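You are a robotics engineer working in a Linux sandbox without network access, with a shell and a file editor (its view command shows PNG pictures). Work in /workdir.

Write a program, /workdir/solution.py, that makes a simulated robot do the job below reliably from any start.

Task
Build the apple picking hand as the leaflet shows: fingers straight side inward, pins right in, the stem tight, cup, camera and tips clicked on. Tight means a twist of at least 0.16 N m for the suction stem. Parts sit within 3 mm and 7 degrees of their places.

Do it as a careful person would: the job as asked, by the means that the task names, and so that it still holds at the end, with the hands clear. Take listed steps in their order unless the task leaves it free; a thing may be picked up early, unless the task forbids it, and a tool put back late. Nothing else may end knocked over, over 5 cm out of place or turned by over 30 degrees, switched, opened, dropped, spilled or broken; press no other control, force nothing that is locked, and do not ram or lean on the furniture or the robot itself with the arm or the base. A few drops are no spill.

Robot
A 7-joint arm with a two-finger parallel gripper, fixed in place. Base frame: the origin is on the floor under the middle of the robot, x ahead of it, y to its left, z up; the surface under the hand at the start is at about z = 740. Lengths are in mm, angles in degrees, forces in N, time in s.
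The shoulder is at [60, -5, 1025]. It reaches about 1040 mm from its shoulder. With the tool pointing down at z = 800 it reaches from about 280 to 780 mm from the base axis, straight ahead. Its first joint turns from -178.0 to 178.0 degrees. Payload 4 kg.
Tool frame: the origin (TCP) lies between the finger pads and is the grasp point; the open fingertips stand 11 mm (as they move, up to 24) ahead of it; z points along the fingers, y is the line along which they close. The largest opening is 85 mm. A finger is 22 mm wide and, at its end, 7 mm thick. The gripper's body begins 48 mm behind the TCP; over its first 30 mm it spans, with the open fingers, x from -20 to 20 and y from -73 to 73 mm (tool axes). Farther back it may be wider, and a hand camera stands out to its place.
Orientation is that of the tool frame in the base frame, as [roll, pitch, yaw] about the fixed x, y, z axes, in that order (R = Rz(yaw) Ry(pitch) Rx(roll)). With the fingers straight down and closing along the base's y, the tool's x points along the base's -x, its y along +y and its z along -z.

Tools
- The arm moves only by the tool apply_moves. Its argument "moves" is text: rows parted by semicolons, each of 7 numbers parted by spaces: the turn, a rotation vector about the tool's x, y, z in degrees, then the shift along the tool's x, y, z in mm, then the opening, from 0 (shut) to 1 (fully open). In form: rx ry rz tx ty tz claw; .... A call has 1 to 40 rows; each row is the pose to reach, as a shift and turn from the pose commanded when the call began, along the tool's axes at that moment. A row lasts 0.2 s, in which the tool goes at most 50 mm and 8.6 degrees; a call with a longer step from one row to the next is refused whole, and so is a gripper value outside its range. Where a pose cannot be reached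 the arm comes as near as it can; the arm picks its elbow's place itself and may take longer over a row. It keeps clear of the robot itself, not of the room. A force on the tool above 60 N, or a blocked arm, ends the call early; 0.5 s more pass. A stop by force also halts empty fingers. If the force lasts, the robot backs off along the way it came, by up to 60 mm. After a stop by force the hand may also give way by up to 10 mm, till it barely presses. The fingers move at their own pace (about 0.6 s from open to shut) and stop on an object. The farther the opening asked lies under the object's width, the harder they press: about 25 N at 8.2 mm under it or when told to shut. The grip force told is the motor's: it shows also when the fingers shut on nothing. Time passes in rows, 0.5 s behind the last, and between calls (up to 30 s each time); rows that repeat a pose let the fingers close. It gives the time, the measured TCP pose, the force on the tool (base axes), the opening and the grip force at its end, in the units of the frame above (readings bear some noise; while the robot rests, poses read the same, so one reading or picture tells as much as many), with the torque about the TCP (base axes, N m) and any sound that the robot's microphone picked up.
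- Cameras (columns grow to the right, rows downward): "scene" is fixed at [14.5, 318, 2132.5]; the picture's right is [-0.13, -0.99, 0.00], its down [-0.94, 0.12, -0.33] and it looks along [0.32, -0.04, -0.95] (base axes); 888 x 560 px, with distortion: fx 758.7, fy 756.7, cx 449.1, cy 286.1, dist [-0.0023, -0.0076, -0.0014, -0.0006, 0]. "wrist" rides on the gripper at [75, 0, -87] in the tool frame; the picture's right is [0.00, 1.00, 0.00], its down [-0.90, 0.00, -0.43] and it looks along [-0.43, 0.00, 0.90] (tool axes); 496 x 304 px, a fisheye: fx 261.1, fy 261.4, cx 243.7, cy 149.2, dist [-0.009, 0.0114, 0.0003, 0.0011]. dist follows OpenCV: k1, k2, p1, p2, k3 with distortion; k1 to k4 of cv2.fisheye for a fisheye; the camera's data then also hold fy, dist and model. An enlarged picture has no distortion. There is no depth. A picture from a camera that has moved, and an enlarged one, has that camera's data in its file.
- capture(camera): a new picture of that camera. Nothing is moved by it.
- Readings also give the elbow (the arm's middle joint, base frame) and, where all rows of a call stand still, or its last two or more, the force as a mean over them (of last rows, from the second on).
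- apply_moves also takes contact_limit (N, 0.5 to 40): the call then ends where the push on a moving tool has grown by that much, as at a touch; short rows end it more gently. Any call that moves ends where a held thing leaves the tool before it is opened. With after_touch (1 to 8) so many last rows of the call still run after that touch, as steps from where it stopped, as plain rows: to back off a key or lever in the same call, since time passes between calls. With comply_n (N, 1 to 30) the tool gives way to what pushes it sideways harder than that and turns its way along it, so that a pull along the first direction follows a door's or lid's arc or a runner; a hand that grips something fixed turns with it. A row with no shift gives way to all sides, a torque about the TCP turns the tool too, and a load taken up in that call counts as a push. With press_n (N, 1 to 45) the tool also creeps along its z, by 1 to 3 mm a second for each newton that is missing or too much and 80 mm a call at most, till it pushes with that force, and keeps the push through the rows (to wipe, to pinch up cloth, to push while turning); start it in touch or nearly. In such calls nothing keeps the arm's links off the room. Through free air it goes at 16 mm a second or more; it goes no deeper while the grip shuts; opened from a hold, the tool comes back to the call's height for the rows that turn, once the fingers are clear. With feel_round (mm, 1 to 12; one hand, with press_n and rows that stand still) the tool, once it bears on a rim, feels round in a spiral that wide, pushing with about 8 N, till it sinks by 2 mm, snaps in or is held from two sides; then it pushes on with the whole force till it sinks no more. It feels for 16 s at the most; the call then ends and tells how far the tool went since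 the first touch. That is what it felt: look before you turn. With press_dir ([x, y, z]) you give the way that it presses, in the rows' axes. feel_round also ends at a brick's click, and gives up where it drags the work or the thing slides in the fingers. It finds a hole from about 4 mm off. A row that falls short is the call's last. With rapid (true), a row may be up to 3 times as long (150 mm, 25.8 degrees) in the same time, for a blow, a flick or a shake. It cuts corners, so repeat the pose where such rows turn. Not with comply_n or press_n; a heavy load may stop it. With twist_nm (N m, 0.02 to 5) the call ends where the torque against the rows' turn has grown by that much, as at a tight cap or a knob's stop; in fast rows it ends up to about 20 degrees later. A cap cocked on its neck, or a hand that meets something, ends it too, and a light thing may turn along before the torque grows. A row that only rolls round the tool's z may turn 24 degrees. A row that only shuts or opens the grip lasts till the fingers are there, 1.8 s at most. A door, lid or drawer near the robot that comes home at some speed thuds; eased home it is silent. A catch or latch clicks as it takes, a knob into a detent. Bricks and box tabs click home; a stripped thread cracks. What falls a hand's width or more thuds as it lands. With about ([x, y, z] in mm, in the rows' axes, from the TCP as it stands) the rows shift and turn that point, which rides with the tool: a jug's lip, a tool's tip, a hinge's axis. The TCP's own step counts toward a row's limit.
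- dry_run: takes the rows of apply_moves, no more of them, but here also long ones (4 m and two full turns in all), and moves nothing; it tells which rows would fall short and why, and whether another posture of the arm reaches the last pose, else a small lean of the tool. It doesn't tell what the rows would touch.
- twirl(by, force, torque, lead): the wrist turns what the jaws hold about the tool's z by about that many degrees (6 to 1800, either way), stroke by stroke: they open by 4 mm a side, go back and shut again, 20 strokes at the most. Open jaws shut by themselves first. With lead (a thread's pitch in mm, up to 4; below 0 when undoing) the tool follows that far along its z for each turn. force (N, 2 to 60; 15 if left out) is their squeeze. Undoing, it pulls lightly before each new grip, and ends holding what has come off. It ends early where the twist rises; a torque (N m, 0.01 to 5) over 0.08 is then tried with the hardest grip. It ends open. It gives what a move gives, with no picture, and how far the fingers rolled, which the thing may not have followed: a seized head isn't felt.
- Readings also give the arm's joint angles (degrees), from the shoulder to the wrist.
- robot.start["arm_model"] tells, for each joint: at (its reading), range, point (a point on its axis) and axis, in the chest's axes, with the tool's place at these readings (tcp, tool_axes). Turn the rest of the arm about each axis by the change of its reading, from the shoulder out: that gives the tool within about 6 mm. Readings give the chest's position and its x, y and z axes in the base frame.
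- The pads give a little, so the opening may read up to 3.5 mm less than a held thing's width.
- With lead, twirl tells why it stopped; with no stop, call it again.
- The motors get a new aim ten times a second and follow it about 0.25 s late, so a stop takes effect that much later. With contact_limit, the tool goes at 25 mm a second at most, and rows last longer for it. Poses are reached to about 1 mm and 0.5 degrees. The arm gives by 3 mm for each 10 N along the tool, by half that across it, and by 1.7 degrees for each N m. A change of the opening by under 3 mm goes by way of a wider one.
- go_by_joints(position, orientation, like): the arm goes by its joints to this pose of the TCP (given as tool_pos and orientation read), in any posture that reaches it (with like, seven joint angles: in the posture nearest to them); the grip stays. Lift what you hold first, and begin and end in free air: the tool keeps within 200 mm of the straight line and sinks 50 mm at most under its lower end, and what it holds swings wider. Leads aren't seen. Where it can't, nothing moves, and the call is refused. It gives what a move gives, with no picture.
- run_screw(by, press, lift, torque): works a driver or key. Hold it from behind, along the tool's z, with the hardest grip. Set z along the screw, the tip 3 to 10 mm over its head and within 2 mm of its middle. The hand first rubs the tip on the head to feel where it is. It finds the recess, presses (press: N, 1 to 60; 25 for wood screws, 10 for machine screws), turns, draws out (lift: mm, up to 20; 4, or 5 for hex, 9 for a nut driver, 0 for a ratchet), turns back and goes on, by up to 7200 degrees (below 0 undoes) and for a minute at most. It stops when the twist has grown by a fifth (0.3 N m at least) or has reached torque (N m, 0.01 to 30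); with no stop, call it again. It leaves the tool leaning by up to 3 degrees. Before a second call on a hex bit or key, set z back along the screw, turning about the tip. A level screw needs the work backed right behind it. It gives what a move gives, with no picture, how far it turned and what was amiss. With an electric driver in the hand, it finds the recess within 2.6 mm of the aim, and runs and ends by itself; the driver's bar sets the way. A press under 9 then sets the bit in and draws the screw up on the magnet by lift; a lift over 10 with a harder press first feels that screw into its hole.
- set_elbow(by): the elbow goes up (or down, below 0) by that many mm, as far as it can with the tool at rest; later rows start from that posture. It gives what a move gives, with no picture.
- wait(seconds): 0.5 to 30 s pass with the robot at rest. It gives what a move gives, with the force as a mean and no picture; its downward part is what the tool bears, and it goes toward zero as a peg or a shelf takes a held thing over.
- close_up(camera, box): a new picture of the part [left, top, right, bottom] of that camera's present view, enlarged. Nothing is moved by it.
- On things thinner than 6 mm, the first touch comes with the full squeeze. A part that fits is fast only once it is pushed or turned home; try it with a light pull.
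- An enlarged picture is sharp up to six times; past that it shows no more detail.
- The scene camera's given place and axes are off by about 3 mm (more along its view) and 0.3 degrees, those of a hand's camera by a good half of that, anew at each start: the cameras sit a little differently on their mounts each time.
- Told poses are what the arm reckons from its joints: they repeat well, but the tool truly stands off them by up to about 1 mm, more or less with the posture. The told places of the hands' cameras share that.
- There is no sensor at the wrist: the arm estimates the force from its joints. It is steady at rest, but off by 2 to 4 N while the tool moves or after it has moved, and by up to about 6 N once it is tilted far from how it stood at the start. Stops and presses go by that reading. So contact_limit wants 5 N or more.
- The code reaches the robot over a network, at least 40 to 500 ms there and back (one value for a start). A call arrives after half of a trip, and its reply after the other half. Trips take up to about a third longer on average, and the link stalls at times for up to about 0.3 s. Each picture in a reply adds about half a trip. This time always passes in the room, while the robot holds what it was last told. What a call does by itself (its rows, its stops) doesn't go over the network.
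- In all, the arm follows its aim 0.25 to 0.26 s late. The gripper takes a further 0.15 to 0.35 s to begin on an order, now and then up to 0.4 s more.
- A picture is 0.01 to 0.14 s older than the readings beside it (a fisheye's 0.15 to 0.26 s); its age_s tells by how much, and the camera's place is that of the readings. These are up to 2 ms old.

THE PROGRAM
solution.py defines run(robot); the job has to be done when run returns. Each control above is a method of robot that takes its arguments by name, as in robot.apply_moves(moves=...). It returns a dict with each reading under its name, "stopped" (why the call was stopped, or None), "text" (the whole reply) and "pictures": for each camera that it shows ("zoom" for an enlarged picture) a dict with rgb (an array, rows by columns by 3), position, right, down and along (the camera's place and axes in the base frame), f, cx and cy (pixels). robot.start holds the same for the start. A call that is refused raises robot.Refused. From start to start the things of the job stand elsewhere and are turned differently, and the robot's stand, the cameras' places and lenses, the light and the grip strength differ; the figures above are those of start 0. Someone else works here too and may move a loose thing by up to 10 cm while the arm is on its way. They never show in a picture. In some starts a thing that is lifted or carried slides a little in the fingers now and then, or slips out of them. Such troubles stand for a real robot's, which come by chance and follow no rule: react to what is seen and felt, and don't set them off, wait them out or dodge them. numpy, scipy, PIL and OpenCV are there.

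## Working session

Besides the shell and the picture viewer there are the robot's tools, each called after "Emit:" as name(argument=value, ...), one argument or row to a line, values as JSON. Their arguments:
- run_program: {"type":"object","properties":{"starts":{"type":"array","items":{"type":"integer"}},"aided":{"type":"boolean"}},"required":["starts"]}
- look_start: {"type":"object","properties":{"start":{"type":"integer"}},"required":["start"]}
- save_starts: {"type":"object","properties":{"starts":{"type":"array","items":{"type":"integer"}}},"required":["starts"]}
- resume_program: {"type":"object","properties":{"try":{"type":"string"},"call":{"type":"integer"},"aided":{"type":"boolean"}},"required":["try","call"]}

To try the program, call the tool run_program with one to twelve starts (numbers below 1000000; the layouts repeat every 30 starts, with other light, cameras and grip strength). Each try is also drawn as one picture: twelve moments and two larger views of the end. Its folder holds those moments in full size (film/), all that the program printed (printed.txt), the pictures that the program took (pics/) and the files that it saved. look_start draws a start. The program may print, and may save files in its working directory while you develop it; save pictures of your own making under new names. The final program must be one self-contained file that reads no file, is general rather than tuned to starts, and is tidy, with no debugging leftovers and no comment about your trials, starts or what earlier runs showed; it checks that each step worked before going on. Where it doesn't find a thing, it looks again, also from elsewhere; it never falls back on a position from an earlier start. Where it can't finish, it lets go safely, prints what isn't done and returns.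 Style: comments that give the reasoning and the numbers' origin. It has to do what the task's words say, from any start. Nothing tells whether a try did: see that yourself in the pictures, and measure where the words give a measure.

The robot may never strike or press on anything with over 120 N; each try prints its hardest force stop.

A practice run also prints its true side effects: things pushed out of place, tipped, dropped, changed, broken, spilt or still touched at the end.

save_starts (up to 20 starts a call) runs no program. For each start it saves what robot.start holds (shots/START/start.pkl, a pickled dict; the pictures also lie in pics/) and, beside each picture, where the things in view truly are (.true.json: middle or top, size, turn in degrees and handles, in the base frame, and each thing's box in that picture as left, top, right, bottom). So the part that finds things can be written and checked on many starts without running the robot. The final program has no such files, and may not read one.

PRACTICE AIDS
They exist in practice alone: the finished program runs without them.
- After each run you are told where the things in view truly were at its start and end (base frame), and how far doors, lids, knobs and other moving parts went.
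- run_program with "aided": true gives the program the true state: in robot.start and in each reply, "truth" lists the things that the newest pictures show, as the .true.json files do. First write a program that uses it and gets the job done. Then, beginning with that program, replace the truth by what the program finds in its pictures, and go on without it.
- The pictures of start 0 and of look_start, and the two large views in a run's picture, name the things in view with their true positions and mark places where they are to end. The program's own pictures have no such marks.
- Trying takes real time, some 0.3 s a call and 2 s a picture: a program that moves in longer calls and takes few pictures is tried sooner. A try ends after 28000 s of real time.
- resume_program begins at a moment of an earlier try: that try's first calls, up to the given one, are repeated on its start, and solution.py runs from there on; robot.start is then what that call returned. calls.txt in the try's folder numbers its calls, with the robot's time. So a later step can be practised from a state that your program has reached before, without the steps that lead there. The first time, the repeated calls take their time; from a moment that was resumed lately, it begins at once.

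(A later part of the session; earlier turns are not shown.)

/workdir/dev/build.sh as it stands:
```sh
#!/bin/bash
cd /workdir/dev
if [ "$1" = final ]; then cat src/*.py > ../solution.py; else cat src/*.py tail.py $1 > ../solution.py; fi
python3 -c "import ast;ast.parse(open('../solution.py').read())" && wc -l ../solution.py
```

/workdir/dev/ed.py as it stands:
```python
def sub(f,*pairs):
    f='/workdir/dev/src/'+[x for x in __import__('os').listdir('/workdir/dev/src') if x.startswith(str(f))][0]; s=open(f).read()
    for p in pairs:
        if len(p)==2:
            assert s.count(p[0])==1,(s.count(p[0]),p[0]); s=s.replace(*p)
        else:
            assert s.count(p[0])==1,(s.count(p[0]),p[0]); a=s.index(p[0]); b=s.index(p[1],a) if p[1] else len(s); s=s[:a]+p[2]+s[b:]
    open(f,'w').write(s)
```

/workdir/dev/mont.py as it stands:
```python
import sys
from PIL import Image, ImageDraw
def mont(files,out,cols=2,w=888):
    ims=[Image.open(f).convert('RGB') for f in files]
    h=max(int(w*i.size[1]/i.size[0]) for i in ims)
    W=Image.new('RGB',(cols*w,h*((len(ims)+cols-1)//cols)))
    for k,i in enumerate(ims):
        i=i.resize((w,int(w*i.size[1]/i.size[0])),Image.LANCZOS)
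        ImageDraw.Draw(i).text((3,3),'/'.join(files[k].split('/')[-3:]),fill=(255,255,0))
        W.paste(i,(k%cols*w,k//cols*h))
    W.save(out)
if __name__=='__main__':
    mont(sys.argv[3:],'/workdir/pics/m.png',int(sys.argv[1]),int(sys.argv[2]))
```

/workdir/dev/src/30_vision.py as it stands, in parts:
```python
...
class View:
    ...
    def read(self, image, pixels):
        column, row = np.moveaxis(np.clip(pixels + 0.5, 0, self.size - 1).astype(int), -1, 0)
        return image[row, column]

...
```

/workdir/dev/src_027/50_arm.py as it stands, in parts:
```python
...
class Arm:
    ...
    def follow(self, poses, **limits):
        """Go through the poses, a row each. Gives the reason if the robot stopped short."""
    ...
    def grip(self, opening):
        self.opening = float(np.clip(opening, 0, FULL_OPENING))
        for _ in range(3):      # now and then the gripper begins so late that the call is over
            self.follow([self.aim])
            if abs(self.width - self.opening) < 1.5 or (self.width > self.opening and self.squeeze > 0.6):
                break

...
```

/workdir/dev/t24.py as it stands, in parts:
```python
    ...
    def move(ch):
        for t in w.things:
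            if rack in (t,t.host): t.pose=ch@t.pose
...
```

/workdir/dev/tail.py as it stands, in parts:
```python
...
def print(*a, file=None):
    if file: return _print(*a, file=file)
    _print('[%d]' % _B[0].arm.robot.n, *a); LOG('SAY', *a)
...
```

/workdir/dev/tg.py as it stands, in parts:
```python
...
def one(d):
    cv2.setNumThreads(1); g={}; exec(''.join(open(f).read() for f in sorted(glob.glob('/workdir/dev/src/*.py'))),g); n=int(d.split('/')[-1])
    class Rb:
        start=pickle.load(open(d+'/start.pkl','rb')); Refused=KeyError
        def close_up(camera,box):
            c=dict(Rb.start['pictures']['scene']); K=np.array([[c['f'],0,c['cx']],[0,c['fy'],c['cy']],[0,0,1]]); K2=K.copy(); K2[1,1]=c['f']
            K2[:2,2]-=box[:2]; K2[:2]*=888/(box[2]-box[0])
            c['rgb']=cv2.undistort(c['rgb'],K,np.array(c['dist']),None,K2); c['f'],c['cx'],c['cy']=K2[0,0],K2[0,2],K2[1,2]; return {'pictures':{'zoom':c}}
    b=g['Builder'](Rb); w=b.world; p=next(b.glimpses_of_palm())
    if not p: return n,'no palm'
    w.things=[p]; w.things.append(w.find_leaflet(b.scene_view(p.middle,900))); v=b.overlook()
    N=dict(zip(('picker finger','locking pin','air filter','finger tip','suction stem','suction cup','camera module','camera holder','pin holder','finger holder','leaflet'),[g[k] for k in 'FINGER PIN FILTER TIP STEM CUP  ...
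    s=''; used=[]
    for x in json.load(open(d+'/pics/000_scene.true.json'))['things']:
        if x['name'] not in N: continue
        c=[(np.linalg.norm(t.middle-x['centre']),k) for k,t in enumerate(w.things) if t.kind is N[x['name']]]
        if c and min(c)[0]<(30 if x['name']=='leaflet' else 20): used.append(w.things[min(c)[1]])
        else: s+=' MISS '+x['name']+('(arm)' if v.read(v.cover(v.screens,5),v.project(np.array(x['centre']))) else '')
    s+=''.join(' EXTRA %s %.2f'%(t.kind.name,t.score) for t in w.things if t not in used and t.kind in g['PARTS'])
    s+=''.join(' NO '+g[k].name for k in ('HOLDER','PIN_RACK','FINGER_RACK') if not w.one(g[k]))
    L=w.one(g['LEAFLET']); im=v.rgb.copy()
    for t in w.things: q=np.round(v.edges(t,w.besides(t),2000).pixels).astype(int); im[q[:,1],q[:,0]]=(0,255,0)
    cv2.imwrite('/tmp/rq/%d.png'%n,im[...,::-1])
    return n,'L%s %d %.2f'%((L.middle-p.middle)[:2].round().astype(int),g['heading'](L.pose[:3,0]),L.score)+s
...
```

```bash
cd /workdir/dev; cat lg.sh; for s in 23 28 53 58; do echo == $s; grep -E "SLIDE|SAY" ../runs/030_start$s/log.txt | cut -c1-200; done; echo == 22; W=170 ./lg.sh 030_start22 246 254; echo; W=170 ./lg.sh 030_start22 264 275; echo == 51;  W=170 ./lg.sh 030_start51 216 224; for s in 56 57; do grep "INSPECT pin" ../runs/030_start$s/log.txt | cut -c1-150; done
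```

```text
#!/bin/bash
# lg.sh RUN FROM TO : log lines between calls ; lg.sh RUN : summary
d=$(ls -d /workdir/runs/*$1 | tail -1)
if [ -z "$2" ]; then awk -v P="${P:-TUMBLED|FAULT|DRAW|INSERT|SAY|RAKE|SLIDE}" '/^  /{n=$1} $0 ~ "^(" P ")" {if ($0==last) c++; else {if (c) print "   x" c+1; c=0; print n, $0}; last=$0}' $d/log.txt | tr -s ' ' | sed "s/Trying again, since //; s/array//g; s/[',()]//g" | cut -c1-130
else awk -v a=$2 -v b=$3 '/^  /{n=$1} n>=a&&n<=b' $d/log.txt | tr -s ' ' | sed "s/'//g; s/apply {moves: /mv{/; s/contact_limit/cl/; s/stopped in row \([0-9]*\): the force on the tool changed.*/CONTACT \1/; s/close_up {camera: \([a-z]*\), box: \[\([0-9]*\).*/pic \1 \2/; s/,//g; s/ q \[[^]]*\]//" | cut -c1-${W:-190}; fi
== 23
SLIDE [ 47.07 -42.25   0.  ] post -0.0 tilt 5 roll -23 cost 0.3 0.2 40
SLIDE [-44.08  38.03   0.82] post 0.0 tilt 5 roll -19 cost 0.3 0.8 40
SAY The hand is built.
SAY calls 384 sim 1001.1 real 985
== 28
SLIDE [  4.84 -39.71   0.  ] post 0.0 tilt 6 roll -18 cost 0.3 0.4 40
SLIDE [-4.81 35.73  0.06] post 0.0 tilt 6 roll -15 cost 0.3 0.4 40
SAY The hand is built.
SAY calls 374 sim 944.3 real 875
== 53
SLIDE [ 46.98 -42.34   0.  ] post 0.0 tilt 5 roll -23 cost 1.3 0.2 40
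SLIDE [-43.1   39.06   0.15] post -0.0 tilt 6 roll -18 cost 0.3 0.8 40
SAY The hand is built.
SAY calls 358 sim 961.9 real 935
== 58
SAY Trying again, since the suction stem is no longer where it was.
SLIDE [  4.9 -39.7   0. ] post 0.0 tilt 6 roll -18 cost 0.3 0.5 40
SLIDE [-5.14 35.33  0.16] post 0.0 tilt 6 roll -15 cost 0.3 0.4 40
SAY The hand is built.
SAY calls 363 sim 794.8 real 851
== 22
 246 mv{2} t 606.4 [605.7 -102.4 788.0] F [-1.6 -0.5 -0.8] w 12.8/27 
 247 mv{10} t 607.4 [605.7 -102.1 787.9] F [-0.2 0.7 -1.2] w 13.2/2 stopped in row 1: the held thing left the tool; the commanded pose is now the measured one
 248 mv{9} t 610.6 [585.5 -106.5 789.8] F [0.0 -1.2 -2.7] w 11.2/0 
 249 mv{8} t 612.9 [567.3 -110.3 789.4] F [-1.1 -1.2 -0.5] w 0.0/20 
 250 pic wrist 104
DRAW [-0.47 0.14 -0.2 ] 0.61
 251 mv{2} t 616.0 [567.4 -110.3 789.4] F [-1.5 -0.9 0.1] w 0.0/19 
 252 mv{2} t 617.6 [567.5 -110.3 789.3] F [0.4 -0.7 -2.3] w 28.8/0 
 253 mv{8} t 619.9 [594.6 -105.3 837.8] F [0.0 -0.4 -1.0] w 28.8/0 
SAY Trying again since the jaws did not close on the pin.
 254 mv{7} t 622.1 [634.9 -95.1 909.7] F [-1.5 -1.1 -1.7] w 28.8/0 

 264 mv{12 cl: 9.0} t 645.0 [583.7 -106.6 768.2] F [-1.0 -0.4 -0.2] w 20.8/0 
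 265 mv{2} t 646.5 [583.8 -106.5 768.2] F [-1.2 -1.0 -0.2] w 12.0/27 
 266 mv{7} t 648.7 [583.9 -106.8 798.9] F [0.1 0.8 -1.2] w 12.0/27 
PUT pin tilt 24 roll 33 at [586.48 235.46 822.95] open 29 palm
 267 mv{20} t 653.6 [610.9 279.2 865.6] F [0.1 -0.7 0.0] w 12.0/26 
 268 mv{3} t 655.0 [611.3 278.7 822.3] F [-1.0 -1.2 -0.6] w 12.0/27 
 269 pic wrist 104
HELD pin moved [-0.01 -0.2 -0.01 0.21 -0.16 0.28] foot [-0.07 -0.48 -0.12] match 0.49
PALM False [549.73 160.44 791.52 -0. 0. -0.04] seen 0.10 match 0.54
PUT pin tilt 24 roll 33 at [586.57 235.37 822.99] open 29 palm
 270 mv{2} t 656.6 [605.7 269.9 822.9] F [-0.7 -1.4 -1.4] w 12.0/27 
 271 mv{4 cl: 9.0} t 658.2 [600.8 260.2 822.6] F [-0.4 -0.5 -0.8] w 12.0/27 
 272 mv{13 cl: 7.0} t 660.0 [595.4 252.2 822.3] F [-0.2 -0.8 -1.0] w 0.0/22 stopped in row 6: the held thing left the tool; the commanded pose is now the measured one
 273 mv{2} t 661.7 [595.5 252.4 822.2] F [-1.7 -1.5 -1.2] w 20.8/0 
 274 mv{4} t 663.3 [606.1 270.1 822.8] F [-0.8 0.5 0.4] w 20.8/0 
SAY Trying again since the pin slipped out of the fingers.
 275 mv{11} t 666.2 [606.1 269.7 959.9] F [-1.7 0.0 -1.6] w 20.8/0 
== 51
 216 mv{2} t 515.8 [608.0 29.7 787.8] F [1.5 -0.2 -0.4] w 25.7/0 
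 217 mv{2} t 516.6 [608.0 29.6 787.8] F [1.5 -0.2 -0.5] w 12.8/2 stopped in row 1: the held thing left the tool; the commanded pose is now the measured one
 218 mv{10} t 519.9 [589.5 18.4 789.1] F [2.8 0.2 -0.9] w 24.0/2 
 219 mv{7} t 521.9 [574.3 9.8 789.3] F [3.0 -0.2 -0.9] w 4.8/18 
 220 pic wrist 104
DRAW [-0.31 0.08 -0.03] 0.90
 221 mv{2} t 523.4 [573.3 9.9 789.4] F [3.2 -0.4 -0.9] w 4.8/19 
 222 mv{2} t 524.8 [573.3 9.9 789.4] F [3.2 -0.4 -0.9] w 28.7/0 
 223 mv{8} t 526.9 [598.0 23.8 837.1] F [0.7 -0.4 -1.1] w 28.7/0 
SAY Trying again since the jaws did not close on the pin.
 224 mv{9} t 529.4 [633.7 44.6 909.2] F [1.0 1.0 -1.0] w 28.7/0 
INSPECT pin [0.43 1.79] match 0.94
INSPECT pin [0.79 0.76] match 0.97
INSPECT pin [1.71 1.32] match 1.00
INSPECT pin [0.91 0.7 ] match 0.95
INSPECT pin [0.33 0.38] match 0.94
INSPECT pin [0.16 0.31] match 0.97
INSPECT pin [0.49 0.43] match 0.97
```

View /workdir/runs/030_start53/film.png

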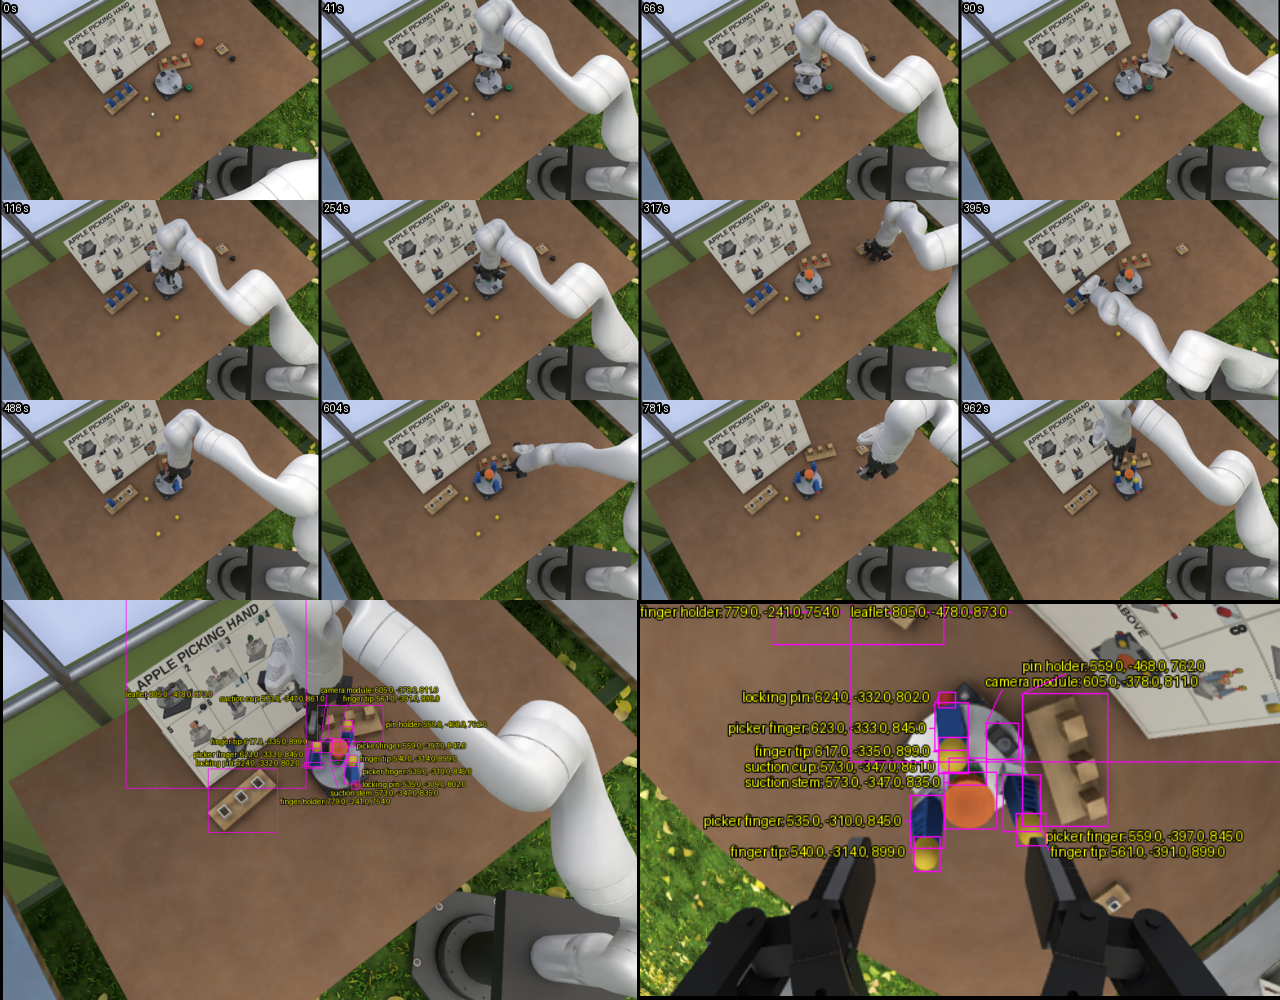

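```bash
cd /workdir/dev; sed -n '/^class Arm/,/def unwind/p' src/50_arm.py; grep -h -B2 -A2 "left the tool" ../runs/02[5-9]*/log.txt ../runs/030*/log.txt | tr -s ' ' | sed "s/'//g; s/apply {moves: /mv{/; s/ q \[[^]]*\]//; s/the commanded.*//; s/,//g" | grep -B2 -A2 -E "w 1[1-3]\.[0-9]/[0-9] stopped" | cut -c1-130 | head -70
```

```text
class Arm:
    """The robot in terms of poses. Rows count from the commanded pose, which is kept in aim."""

    def __init__(self, robot):
        self.robot, self.sounds = robot, []
        self.knocked = False        # whether the hand has met something that it didn't know of
        self.note(robot.start)
        self.aim, self.opening, self.tare = self.pose, min(self.width, FULL_OPENING), self.force
        self.mount = inverse(self.pose) @ self.camera_pose(robot.start['pictures']['wrist'])

    @staticmethod
    def camera_pose(picture):
        pose = shift(picture['position'])
        pose[:3, :3] = Rotation.from_matrix(np.c_[picture['right'], picture['down'], picture['along']]).as_matrix()
        return pose

    def note(self, reply):
        self.pose = shift(reply['tool_pos'])
        self.pose[:3, :3] = Rotation.from_euler('xyz', reply['orientation'], degrees=True).as_matrix()
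        self.width, self.squeeze = reply['grip_width'], reply['finger_force']
        self.force = np.array(reply['ft_force'], float)
        self.joints, self.elbow = np.array(reply['joint angles']), np.array(reply['elbow'])
        if reply.get('heard'):
            self.sounds.append(str(reply['heard']))

    def call(self, control, **arguments):
        try:
            reply = getattr(self.robot, control)(**arguments)
        except self.robot.Refused as refusal:
            raise Trouble(f'{control} was refused: {refusal}') from None
        if 'tool_pos' in reply:
            self.note(reply)
        return reply

    def reckon_aim(self):
        """After the robot has moved by itself: the aim is off the pose by the arm's give under its load."""
        load = (self.force - self.tare) @ self.pose[:3, :3]
        self.aim = self.pose @ shift(-GIVE * load)

    def rows(self, poses):
        steps = [inverse(self.aim) @ pose for pose in poses]
        return ';'.join(' '.join(f'{n:.3f}' for n in (*turn_of(step), *step[:3, 3], self.opening / FULL_OPENING))
                        for step in steps)

    def follow(self, poses, **limits):
        """Go through the poses, a row each. Gives the reason if the robot stopped short."""
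        poses = [*poses, poses[-1]]
        for first in range(0, len(poses), 20):      # 20 rows keep a call's turn under half a turn
            rows = poses[first:first + 20]
            stopped = self.call('apply_moves', moves=self.rows(rows), **limits)['stopped']
            if stopped:
                self.reckon_aim()
                return stopped
            self.aim = rows[-1]
        return None

    def move(self, poses, **limits):
        """Follow poses through free air; after a knock, slowly and by feel."""
        width = self.width
        stopped = self.follow(poses, **(limits or ({'contact_limit': 15} if self.knocked else {})))
        if stopped and 'left the tool' in stopped and abs(self.width - width) < 0.6:
            # The robot can take a light grip for a lost one, but the jaws would then have closed further.
            rest = poses[np.argmin([sum(apart(self.pose, pose)) for pose in poses]) + 1:]
            if rest:
                return self.move(rest, **limits)
        elif stopped:
            self.knocked = self.knocked or (not limits and 'force' in stopped)
            raise Trouble('the arm ' + stopped.split(';')[0])
        # Friction leaves the tool up to 0.5 mm off its aim at random; what is left is my own error.
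        length, angle = apart(self.aim, self.pose)
        self.aim, self.tare = blend(self.aim, self.pose, 1.0 if length > 1.5 or angle > 1 else 0.5), self.force

    def go(self, goal, step=25.0, **limits):
        self.move(between(self.aim, goal, step), **limits)

    def grip(self, opening):
        self.opening = float(np.clip(opening, 0, FULL_OPENING))
        for _ in range(3):      # now and then the gripper begins so late that the call is over
            self.follow([self.aim])
            if abs(self.width - self.opening) < 1.5 or (self.width > self.opening and self.squeeze > 0.6):
                break

    def press(self, direction, force, **options):
        """Push along a direction of the base frame, then take the load off without drawing back."""
        self.call('apply_moves', moves=self.rows([self.aim] * 8), press_n=force,
                  press_dir=[float(n) for n in direction @ self.aim[:3, :3]], **options)
        self.reckon_aim()
        pressed = self.pose
        self.follow(between(self.aim, pressed, 5))
        return pressed

    def unwind(self, point):
 220 mv{2} t 514.2 [540.0 99.9 835.2] F [0.0 -1.3 -0.1] w 20.8/0 
 221 mv{12 contact_limit: 9.0} t 517.3 [551.0 113.2 787.5] F [-0.4 0.2 -0.2] w 20.8/0 
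 222 mv{2} t 519.8 [551.0 113.2 787.7] F [-0.7 0.3 0.2] w 12.8/2 stopped in row 2: the held thing left the tool; 
 223 mv{10} t 521.9 [537.6 114.2 789.5] F [0.0 0.6 0.6] w 12.8/3 stopped in row 8: the held thing left the tool; 
 224 mv{7} t 523.9 [540.4 100.3 834.8] F [-0.8 -0.3 -1.9] w 12.8/6 
SAY Trying again since the arm stopped in row 8: the held thing left the tool.
--
 222 mv{11 contact_limit: 9.0} t 545.6 [674.6 35.6 787.0] F [0.0 0.0 0.0] w 28.5/0 
 223 mv{2} t 547.1 [674.6 35.5 787.3] F [0.0 -0.2 -0.2] w 12.8/29 
 224 mv{10} t 548.2 [674.9 37.3 788.6] F [0.8 0.9 -0.4] w 12.8/4 stopped in row 2: the held thing left the tool; 
 225 mv{9} t 550.9 [656.6 45.5 788.4] F [1.0 0.6 0.4] w 12.8/3 
 226 mv{8} t 553.2 [640.0 54.0 788.4] F [1.2 0.0 -0.8] w 12.8/26 
--
 263 mv{2} t 615.1 [543.6 -446.6 836.8] F [-1.2 -0.4 0.7] w 28.8/0 
 264 mv{11 contact_limit: 9.0} t 618.0 [550.4 -455.4 787.2] F [-1.7 -0.4 -0.1] w 28.8/0 
 265 mv{2} t 620.5 [550.8 -455.3 787.4] F [-1.2 0.1 -0.1] w 12.8/3 stopped in row 2: the held thing left the tool; 
 266 mv{10} t 623.2 [535.8 -440.2 789.8] F [-1.1 -2.0 0.4] w 12.8/3 
 267 mv{8} t 625.5 [523.1 -426.9 788.9] F [-0.5 -0.6 -0.7] w 12.8/24 
--
 218 mv{2} t 519.7 [665.1 41.2 835.8] F [1.5 0.6 -0.3] w 29.6/0 
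 219 mv{11 contact_limit: 9.0} t 522.6 [674.5 36.8 787.3] F [-0.1 1.8 -1.1] w 29.6/0 
 220 mv{2} t 524.9 [674.5 36.1 787.8] F [0.0 2.6 0.0] w 12.8/3 stopped in row 2: the held thing left the tool; 
 221 mv{10} t 527.6 [656.4 46.6 789.6] F [1.6 1.5 0.0] w 12.8/3 
 222 mv{8} t 529.9 [639.5 54.7 789.0] F [1.0 1.5 0.4] w 12.8/31 
--
 191 mv{2} t 445.6 [658.8 -155.1 835.9] F [2.6 1.3 -2.6] w 28.8/0 
 192 mv{12 contact_limit: 9.0} t 448.6 [669.8 -153.7 786.6] F [1.4 1.6 -1.6] w 28.8/0 
 193 mv{2} t 450.9 [669.8 -153.7 786.8] F [1.3 1.6 -1.9] w 12.9/4 stopped in row 2: the held thing left the tool; 
 194 mv{10} t 453.5 [648.6 -156.0 788.7] F [1.3 0.9 -1.0] w 12.9/3 
 195 mv{7} t 455.5 [631.3 -157.7 788.6] F [2.0 1.9 -1.9] w 12.9/26 
--
 245 mv{12 contact_limit: 9.0} t 604.2 [605.8 -102.4 788.0] F [-0.9 -0.3 -1.3] w 28.8/0 
 246 mv{2} t 606.4 [605.7 -102.4 788.0] F [-1.6 -0.5 -0.8] w 12.8/27 
 247 mv{10} t 607.4 [605.7 -102.1 787.9] F [-0.2 0.7 -1.2] w 13.2/2 stopped in row 1: the held thing left the tool; 
 248 mv{9} t 610.6 [585.5 -106.5 789.8] F [0.0 -1.2 -2.7] w 11.2/0 
 249 mv{8} t 612.9 [567.3 -110.3 789.4] F [-1.1 -1.2 -0.5] w 0.0/20 
--
 218 mv{2} t 570.5 [620.7 -151.9 836.2] F [0.9 0.2 0.3] w 28.8/0 
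 219 mv{11 contact_limit: 9.0} t 573.6 [630.4 -148.9 787.5] F [1.0 -0.6 0.2] w 28.8/0 
 220 mv{2} t 576.2 [629.9 -149.1 787.6] F [1.8 -1.3 -1.9] w 12.8/3 stopped in row 2: the held thing left the tool; 
 221 mv{10} t 579.1 [610.1 -154.2 788.4] F [1.0 0.3 0.6] w 12.8/2 
 222 mv{8} t 581.6 [592.9 -159.2 788.7] F [1.8 -1.1 0.5] w 12.8/29 
--
 215 mv{12 contact_limit: 9.0} t 512.8 [607.9 29.5 787.5] F [1.6 -0.2 -0.2] w 28.7/0 
 216 mv{2} t 515.8 [608.0 29.7 787.8] F [1.5 -0.2 -0.4] w 25.7/0 
 217 mv{2} t 516.6 [608.0 29.6 787.8] F [1.5 -0.2 -0.5] w 12.8/2 stopped in row 1: the held thing left the tool; 
 218 mv{10} t 519.9 [589.5 18.4 789.1] F [2.8 0.2 -0.9] w 24.0/2 
 219 mv{7} t 521.9 [574.3 9.8 789.3] F [3.0 -0.2 -0.9] w 4.8/18 
--
 310 mv{11 contact_limit: 9.0} t 711.7 [606.0 -102.0 787.6] F [-3.6 -0.6 2.9] w 28.8/0 
 311 mv{2} t 713.1 [606.0 -102.0 787.8] F [-3.6 -0.2 3.2] w 12.8/31 
 312 mv{10} t 714.0 [605.8 -101.9 788.4] F [-3.4 -0.9 0.8] w 12.8/3 stopped in row 2: the held thing left the tool; 
 313 mv{9} t 716.4 [585.3 -106.5 788.0] F [0.2 -0.2 0.6] w 12.8/3 
 314 mv{8} t 718.6 [567.6 -109.8 788.9] F [-1.0 0.1 -1.6] w 12.8/27 
--
 193 mv{12 contact_limit: 9.0} t 520.4 [586.6 13.7 787.7] F [0.9 0.8 1.6] w 28.9/0 
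 194 mv{2} t 522.7 [586.4 13.6 787.7] F [0.9 0.7 1.2] w 12.9/27 
 195 mv{10} t 524.0 [587.1 13.4 788.7] F [0.9 0.7 1.5] w 12.9/5 stopped in row 3: the held thing left the tool; 
 196 mv{9} t 526.7 [564.6 13.1 789.9] F [1.5 2.5 2.0] w 12.9/5 
 197 mv{7} t 529.0 [547.2 10.9 789.2] F [1.5 1.0 0.8] w 12.9/34 
```

```bash
cd /workdir/dev; cat > t30.py <<'E'
import glob,re,collections
rows=[]
for f in sorted(glob.glob('../runs/02[1-9]*/log.txt')+glob.glob('../runs/03*/log.txt')):
    L=open(f).read().split('\n')
    for i,l in enumerate(L):
        if l.startswith('DRAW'):
            j=i
            while 'contact_limit' not in L[j]: j-=1
            seq=[]
            for k in L[j:i-1]:
                m=re.search(r' t +([\d.]+).* w +([\d.]+)/(\d+)',k)
                if m: seq.append((float(m[1]),float(m[2]),int(m[3]),'left' in k))
            rows.append((f.split('/')[2],seq))
c=collections.Counter()
for r,s in rows:
    key=' '.join(('ok' if 12.3<w<13.4 else 'w%.0f'%w)+('H' if q>15 else 'L' if q>0 else '0')+('!' if st else '') for t,w,q,st in s[1:])
    c[key]+=1
    if 'w' in key: print(r,[(round(b[0]-a[0],1),)+b[1:] for a,b in zip(s,s[1:])],s[0][1])
print(len(rows),c.most_common())
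for h in (0,1): print(h,sorted(collections.Counter(round(s[1][0]-s[0][0],0) for r,s in rows if (s[1][2]>15)==h).items()))
E
python3 t30.py; sed -n 216,220p ../runs/030_start51/calls.txt | cut -c1-420
```

```text
030_start22 [(2.2, 12.8, 27, False), (1.0, 13.2, 2, True), (3.2, 11.2, 0, False), (2.3, 0.0, 20, False)] 28.8
030_start51 [(3.0, 25.7, 0, False), (0.8, 12.8, 2, True), (3.3, 24.0, 2, False), (2.0, 4.8, 18, False)] 28.7
182 [('okL okL okH', 168), ('okL! okL okH', 6), ('okH okL! okL okH', 3), ('okH okL okH', 1), ('okL okH okH', 1), ('okH okH okH', 1), ('okH okL! w110 w0H', 1), ('w260 okL! w24L w5H', 1)]
0 [(1.0, 57), (2.0, 112), (3.0, 7)]
1 [(1.0, 1), (2.0, 4), (3.0, 1)]
216 515.8 s apply_moves
217 516.6 s apply_moves
218 519.9 s apply_moves
219 521.9 s apply_moves
220 522.0 s close_up
```

```bash
cd /workdir/dev; python3 - <<'E'
from ed import sub
sub(50,("""            if rest:
                return self.move(rest, **limits)
""","""            if rest:
                self.grip(self.opening)
                return self.move(rest, **limits)
"""),
("""        for _ in range(3):      # now and then the gripper begins so late that the call is over
            self.follow([self.aim])
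            if abs(self.width - self.opening) < 1.5 or (self.width > self.opening and self.squeeze > 0.6):
                break
""","""        for _ in range(5):
            stopped = self.follow([self.aim])
            there = abs(self.width - self.opening) < 1.5 or (self.width > self.opening and self.squeeze > 0.6)
            if there and not stopped:
                break
"""),
("""    def grip(self, opening):
""","""    def grip(self, opening):
        \"\"\"Set the jaws and stand still until they are there.

        They may begin so late that the call is over. And after a stop their order is a small change,
        which goes by way of a wider opening: on the move, that would lose the part.
        \"\"\"
"""))
E
./build.sh; W=200 ./lg.sh 030_start22 255 263 | grep -v "mv{"; ls ../runs/030_start22/v2[5-9]*; cd ../runs/030_start22; python3 ../../dev/mont.py 3 500 $(ls v26[0-3]_look.jpg | tail -1) v269_held.jpg $(ls v27[5-9]_look.jpg | head -1)
```

```text
2381 ../solution.py
 256 pic wrist 104
UPDATE rack:0.75 lder:0.47 pin:0.93L | n 18
 258 pic wrist 104
UPDATE rack:0.86 lder:0.63 pin:0.81L | n 18
PLAN pin [ 535.31 -125.08 746.03 -16.23 88.93 16.23] tilt 19 roll 32 cost 4.4 0.7 open 29 hold [-41.04 0. 38.5 0. 110. 0. ] to palm
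 261 pic wrist 104
UPDATE rack:0.66 lder:0.75 pin:0.85L | n 18
PLAN pin [ 535.17 -125.11 746.01 -16.56 88.89 16.56] tilt 19 roll 32 cost 4.4 0.5 open 21 hold [-41.04 0. 38.5 0. 110. 0. ] to palm
../runs/030_start22/v256_look.jpg
../runs/030_start22/v258_look.jpg
../runs/030_start22/v261_look.jpg
../runs/030_start22/v269_held.jpg
../runs/030_start22/v277_look.jpg
../runs/030_start22/v279_look.jpg
../runs/030_start22/v282_look.jpg
../runs/030_start22/v289_held.jpg
../runs/030_start22/v298_insp.jpg
```

View /workdir/pics/m.png

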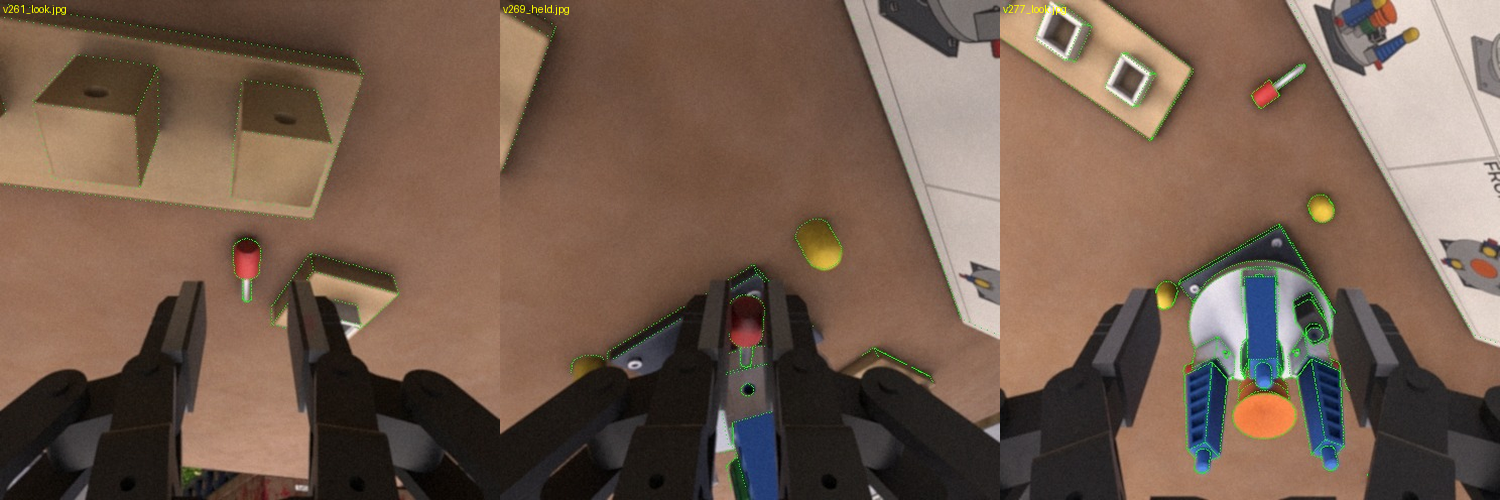

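```bash
cd /workdir/dev; cat > t31.py <<'E'
import glob,re,collections,numpy as np
D=collections.defaultdict(list)
for f in sorted(glob.glob('../runs/02[0-9]*/log.txt')+glob.glob('../runs/03*/log.txt')):
    L=open(f).read().split('\n'); cost=None
    for i,l in enumerate(L):
        if l.startswith('PLAN'):
            m=re.search(r'cost ([\d.]+)',l); cost=m and float(m[1])
        if l.startswith('HELD'):
            k=l[5:l.index(' moved')]; m=float(re.search(r'match ([\d.]+)',l)[1])
            nxt=next((x for x in L[i+1:] if x.startswith(('HELD','SAY','INSPECT','PLAN','FAULT'))),'')
            if nxt.startswith(('HELD','FAULT','PLAN')): continue
            D[k].append((m,nxt.startswith('INSPECT'),f.split('/')[2],cost,nxt[23:70]))
for k,v in D.items():
    ok=np.array([x[0] for x in v if x[1]]); print(k,len(v),'ok pct',np.percentile(ok,[0,2,10,50]).round(2)); 
    for x in v:
        if not x[1]: print('    ',x)
print([x[:2]+x[3:4] for x in D['pin'] if x[3]>2])
E
python3 t31.py
```

```text
air filter 75 ok pct [0.76 0.78 0.83 0.92]
     (0.95, False, '024_start120', 0.0, '')
     (0.95, False, '024_start121', 0.0, '')
     (0.95, False, '024_start122', 0.6, '')
     (0.94, False, '024_start127', 0.0, '')
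     (0.95, False, '024_start45', 0.0, '')
     (0.97, False, '024_start46', 0.0, '')
     (0.95, False, '024_start48', 0.0, '')
     (0.92, False, '024_start49', 0.0, '')
     (0.88, False, '024_start75', 0.0, '')
     (0.95, False, '024_start76', 0.0, '')
     (0.78, False, '024_start77', 0.0, '')
     (0.7, False, '024_start78', 0.0, '')
suction stem 63 ok pct [0.79 0.81 0.84 0.9 ]
suction cup 63 ok pct [0.77 0.77 0.8  0.84]
camera 63 ok pct [0.61 0.81 0.86 0.92]
finger 207 ok pct [0.61 0.71 0.76 0.83]
pin 185 ok pct [0.38 0.41 0.49 0.63]
     (0.49, False, '030_start22', 4.4, ' the pin slipped out of the fingers.')
finger tip 177 ok pct [0.72 0.8  0.89 0.98]
[(0.6, True, 2.3), (0.63, True, 2.3), (0.67, True, 2.3), (0.72, True, 2.3), (0.63, True, 2.9), (0.69, True, 2.3), (0.84, True, 4.4), (0.69, True, 4.4), (0.6, True, 2.3), (0.64, True, 2.3), (0.62, True, 2.3), (0.8, True, 2.3), (0.84, True, 2.9), (0.56, True, 2.3), (0.69, True, 2.3), (0.56, True, 2.3), (0.79, True, 2.3), (0.62, True, 2.3), (0.54, True, 2.3), (0.78, True, 2.3), (0.71, True, 2.3), (0.78, True, 2.3), (0.62, True, 2.3), (0.78, True, 4.4), (0.59, True, 2.3), (0.71, True, 2.3), (0.73, True, 2.3), (0.79, True, 2.3), (0.53, True, 2.3), (0.72, True, 2.3), (0.55, True, 2.3), (0.74, True, 2.3), (0.66, True, 2.3), (0.62, True, 2.3), (0.63, True, 2.3), (0.73, True, 2.3), (0.66, True, 2.3), (0.77, True, 2.3), (0.67, True, 2.3), (0.78, True, 2.3), (0.79, True, 2.3), (0.75, True, 2.3), (0.78, True, 2.3), (0.49, False, 4.4), (0.67, True, 4.4), (0.68, True, 4.4), (0.65, True, 2.3), (0.69, True, 2.3), (0.87, True, 4.4), (0.76, True, 2.3), (0.72, True, 2.9), (0.62, True, 2.3), (0.69, True, 2.3), (0.79, True, 2.3), (0.66, True, 2.3), (0.93, True, 2.3)]
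```

```bash
cd /workdir/dev; ls ../shots | wc -l; time python3 tg.py 2>&1 | cut -c1-260
```

```text
75
0 L[ 244 -130] -2 0.78 | 120 L[ 242 -131] -2 0.76 MISS camera module(arm) | 150 L[ 245 -130] -2 0.92 MISS picker finger(arm) MISS picker finger(arm) MISS picker finger MISS finger tip(arm) MISS finger tip(arm) MISS finger tip(arm) MISS finger holder(arm) NO fi
1 L[263   2] 0 0.76 | 121 L[265   0] -1 1.00 MISS air filter(arm) MISS suction stem(arm) MISS suction cup(arm) NO camera holder | 151 L[267   0] 0 0.59 | 181 L[263   0] 0 0.78
2 L[230 108] 2 1.00 | 122 L[228 107] 2 0.79 MISS locking pin(arm) MISS camera holder(arm) NO camera holder | 152 no palm | 182 L[230 106] 2 0.70 MISS camera holder(arm) NO camera holder
3 L[268 109] -4 1.00 | 123 L[268 108] -4 1.00 MISS locking pin MISS locking pin(arm) MISS locking pin(arm) MISS suction stem(arm) MISS suction cup(arm) MISS camera module(arm) MISS pin holder(arm) MISS camera holder(arm) EXTRA pin 0.76 NO camera holder NO pin 
4 L[231 -40] -1 0.64 | 124 L[232 -40] -2 1.00 MISS camera holder(arm) NO camera holder | 154 L[231 -41] -1 0.62 | 184 L[229 -40] -2 0.63 EXTRA air filter 0.48
5 L[271  -1] 1 0.74 MISS finger tip(arm) | 125 L[270   0] 0 0.87 | 155 L[267   0] 1 0.54 MISS camera holder(arm) NO camera holder | 185 L[271   2] 1 0.84 MISS finger tip
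6 L[281  53] -7 0.61 | 126 L[282  51] -8 1.00 | 156 L[283  49] -8 0.89 MISS air filter(arm) MISS suction stem(arm) MISS suction cup(arm) MISS camera module(arm) MISS camera holder(arm) NO camera holder | 186 L[282  51] -8 0.93
7 L[271  -3] -3 0.70 | 127 L[272  -4] -1 0.71 MISS picker finger MISS picker finger MISS picker finger MISS camera holder(arm) EXTRA finger 0.41 EXTRA finger 0.43 EXTRA finger 0.37 NO camera holder NO finger rack | 157 L[274  -5] -3 0.77 MISS picker finger MIS
8 L[ 241 -119] -26 0.80 | 128 L[ 244 -117] -26 0.71 | 158 L[ 240 -119] -25 0.71 | 188 L[ 243 -118] -26 0.81
9 L[237  95] 6 0.65 | 129 L[236  95] 6 0.74 | 159 L[235  94] 6 0.55 MISS picker finger MISS picker finger MISS picker finger EXTRA finger 0.54 EXTRA finger 0.44 EXTRA finger 0.48 EXTRA air filter 0.52 EXTRA air filter 0.71 NO finger rack | 189 L[234  93] 7 0.5
10 L[311 -28] -2 0.77 | 130 L[311 -28] -2 0.66 MISS suction cup(arm) MISS camera module(arm) MISS camera holder(arm) NO camera holder | 160 L[310 -27] -2 0.58
11 L[215 -28] 4 0.65 MISS suction cup(arm) MISS camera holder(arm) NO camera holder | 131 L[208 -27] 4 0.82 MISS locking pin(arm) MISS camera holder(arm) NO camera holder | 161 L[212 -29] 4 0.62 EXTRA air filter 0.43
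12 L[237  68] -1 0.81 MISS picker finger MISS picker finger MISS picker finger MISS suction stem MISS suction cup(arm) MISS camera module(arm) EXTRA finger 0.46 EXTRA finger 0.46 EXTRA finger 0.43 NO finger rack | 132 L[235  68] 0 0.61 MISS suction stem(arm) M
13 L[245  93] 4 0.72 MISS air filter | 133 L[248  93] 3 0.64 MISS picker finger(arm) MISS picker finger(arm) MISS finger tip(arm) MISS finger tip(arm) MISS finger tip(arm) MISS finger holder(arm) | 163 L[249  93] 3 0.73 MISS picker finger(arm) MISS finger tip(
14 L[315  20] 0 0.92 MISS camera holder(arm) EXTRA air filter 0.78 NO camera holder | 134 L[314  20] 0 0.82 MISS camera holder(arm) NO camera holder | 164 L[317  18] 0 0.63
15 L[253  78] 7 0.71 | 45 L[256  80] 6 0.83 MISS camera module(arm) | 75 L[256  83] 7 0.79 | 105 L[256  80] 6 0.85
16 L[264  48] -4 0.76 MISS picker finger MISS finger tip | 46 L[263  46] -4 0.69 | 76 L[261  44] -4 0.71 | 106 L[264  42] -4 0.76 | 136 L[258  42] -3 0.69 MISS locking pin MISS locking pin(arm) MISS locking pin(arm) MISS suction stem(arm) MISS suction cup(arm)
17 L[215  74] 0 0.60 MISS picker finger MISS picker finger MISS picker finger EXTRA finger 0.50 EXTRA finger 0.47 EXTRA finger 0.46 NO finger rack | 47 L[216  73] 0 0.49 MISS picker finger MISS locking pin MISS picker finger MISS locking pin(arm) MISS picker f
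18 L[261  83] 5 0.70 | 48 L[259  84] 4 0.69 | 78 L[261  86] 5 0.77 MISS finger tip(arm)
19 L[281 122] -3 0.74 MISS finger tip(arm) MISS finger tip(arm) MISS finger tip(arm) | 49 L[279 119] -3 0.70 | 79 L[282 117] -3 0.68
real	3m43.215s
user	7m8.835s
sys	0m10.278s
```

```bash
cd /workdir/dev; sed 's#dev/src/#dev/src_027/#' tg.py > tg0.py; S="127 157 159 12 17 47 16 14 185 13 152 123"; python3 tg0.py $S | tr '|' '\n' | sed 's/^ //; s/ $//' > /tmp/a.txt; python3 tg.py $S | tr '|' '\n'| sed 's/^ //; s/ $//' > /tmp/b.txt; diff /tmp/a.txt /tmp/b.txt && echo same
```

```text
4,7c4,7
< 127 L[272  -4] -1 0.71 MISS camera holder(arm) NO camera holder
< 157 L[274  -5] -3 0.77
< 159 L[235  94] 6 0.55
< 12 L[237  68] -1 0.81 MISS suction stem MISS suction cup(arm) MISS camera module(arm)
---
> 127 L[272  -4] -1 0.71 MISS picker finger MISS picker finger MISS picker finger MISS camera holder(arm) EXTRA finger 0.41 EXTRA finger 0.43 EXTRA finger 0.37 NO camera holder NO finger rack
> 157 L[274  -5] -3 0.77 MISS picker finger MISS picker finger MISS picker finger EXTRA finger 0.42 EXTRA air filter 0.48 NO finger rack
> 159 L[235  94] 6 0.55 MISS picker finger MISS picker finger MISS picker finger EXTRA finger 0.54 EXTRA finger 0.44 EXTRA finger 0.48 EXTRA air filter 0.52 EXTRA air filter 0.71 NO finger rack
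> 12 L[237  68] -1 0.81 MISS picker finger MISS picker finger MISS picker finger MISS suction stem MISS suction cup(arm) MISS camera module(arm) EXTRA finger 0.46 EXTRA finger 0.46 EXTRA finger 0.43 NO finger rack
11,12c11,12
< 17 L[215  74] 0 0.60
< 47 L[216  73] 0 0.49 MISS locking pin MISS locking pin(arm) MISS locking pin(arm) MISS suction stem(arm) MISS suction cup(arm) MISS camera module(arm) MISS pin holder(arm) NO camera holder NO pin rack
---
> 17 L[215  74] 0 0.60 MISS picker finger MISS picker finger MISS picker finger EXTRA finger 0.50 EXTRA finger 0.47 EXTRA finger 0.46 NO finger rack
> 47 L[216  73] 0 0.49 MISS picker finger MISS locking pin MISS picker finger MISS locking pin(arm) MISS picker finger MISS locking pin(arm) MISS suction stem(arm) MISS suction cup(arm) MISS camera module(arm) MISS pin holder(arm) EXTRA finger 0.46 EXTRA finger 0.48 EXTRA finger 0.47 NO camera holder NO pin rack NO finger rack
```

```bash
cd /workdir/dev; timeout 560 python3 tt.py 2>&1 | cut -c1-140
```

```text
0 017_start60 FINGER None 6s
1 017_start62 FINGER ('0.91', array([-5., -0., -2.]), array([-0.99,  0.16,  0.  ])) 5s
2 017_start62 FINGER ('0.93', array([ 0., -0.,  1.]), array([-0.94, -0.02, -0.35])) 5s
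3 017_start63 FINGER ('0.92', array([ 0., -0.,  0.]), array([-0.85,  0.46, -0.24])) 5s
4 017_start67 FINGER ('0.94', array([ 1.,  1., -1.]), array([-0.86, -0.37, -0.35])) 5s
5 017_start64 CAMERA ('0.60', array([-1.,  1., -0.]), array([0.09, 0.47, 0.88])) 2s
6 017_start62 PIN ('0.86', array([ 0., -0.,  0.]), array([-0.64, -0.77, -0.  ])) 2s
7 017_start61 FINGER ('0.86', array([ 4., -8., 32.]), array([0.52, 0.06, 0.85])) 3s
8 017_start61 FINGER ('0.86', array([ 4., -8., 33.]), array([0.52, 0.06, 0.85])) 3s
9 017_start63 FILTER ('0.78', array([ 2.,  2., -0.]), array([ 0.86, -0.51, -0.01])) 2s
10 017_start65 FILTER ('0.84', array([ 0., -0., -0.]), array([-0.02,  0.01, -1.  ])) 2s
11 017_start66 STEM ('0.69', array([-4., -2.,  7.]), array([-0.67, -0.74, -0.09])) 2s
12 017_start66 CAMERA ('0.85', array([-1., -1., -4.]), array([0.05, 0.34, 0.94])) 7s
13 017_start61 CUP ('0.88', array([-0.,  1.,  0.]), array([ 0.48,  0.  , -0.88])) 3s
```

```bash
cd /workdir/dev; grep -n "def patches" -A16 src_027/40_world.py; grep -n "def load" -A6 replay.py
```

```text
258:    def patches(self, view, colour, known, bridge=5):
259-        """Blobs of a colour on the table that neither the robot, the leaflet nor these things account for."""
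260-        screened = view.cover([*view.screens, self.one(LEAFLET)], grow=5)
261-        found = blobs(view.masks[colour] & ~screened & ~view.cover(known), bridge)
262-        ground = found and view.masks['brown'] | screened | view.cover(self.things)
263-
264-        def on_table(blob):
265-            """With table all round, unlike a leaf on the floor."""
266-            middle = centroid(blob)
267-            around = middle + ring(np.linalg.norm(blob - middle, axis=1).max() + 5, 0)[:, :2]
268-            return self.at_hand(view, blob) and view.read(ground, around).mean() > 0.7
269-
270-        return list(filter(on_table, found))
271-
272-    def unexplained(self, view, colour, wanted, but=()):
273-        """Any thing has pale, grey or dark spots, but only its like shares a part's hue."""
274-        known = [thing for thing in self.things
37:def load(src='/workdir/solution.py'):
38-    os.system('rm -rf /tmp/rp; mkdir /tmp/rp'); os.chdir('/tmp/rp')
39-    g={}; exec(compile(open(src).read(),src,'exec'),g); return g
40-def at(g,r,i):
41-    """builder restored to just before picture i (r: Replay); its next close_up gives that picture"""
42-    rec=g['_Rec'](r); b=g['Builder'](rec); g['_restore'](b,r.recs[i][3]); r.i=rec.n=i-1; return b
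43-if __name__=='__main__': play(sys.argv[1],*map(int,sys.argv[2:3]))
```

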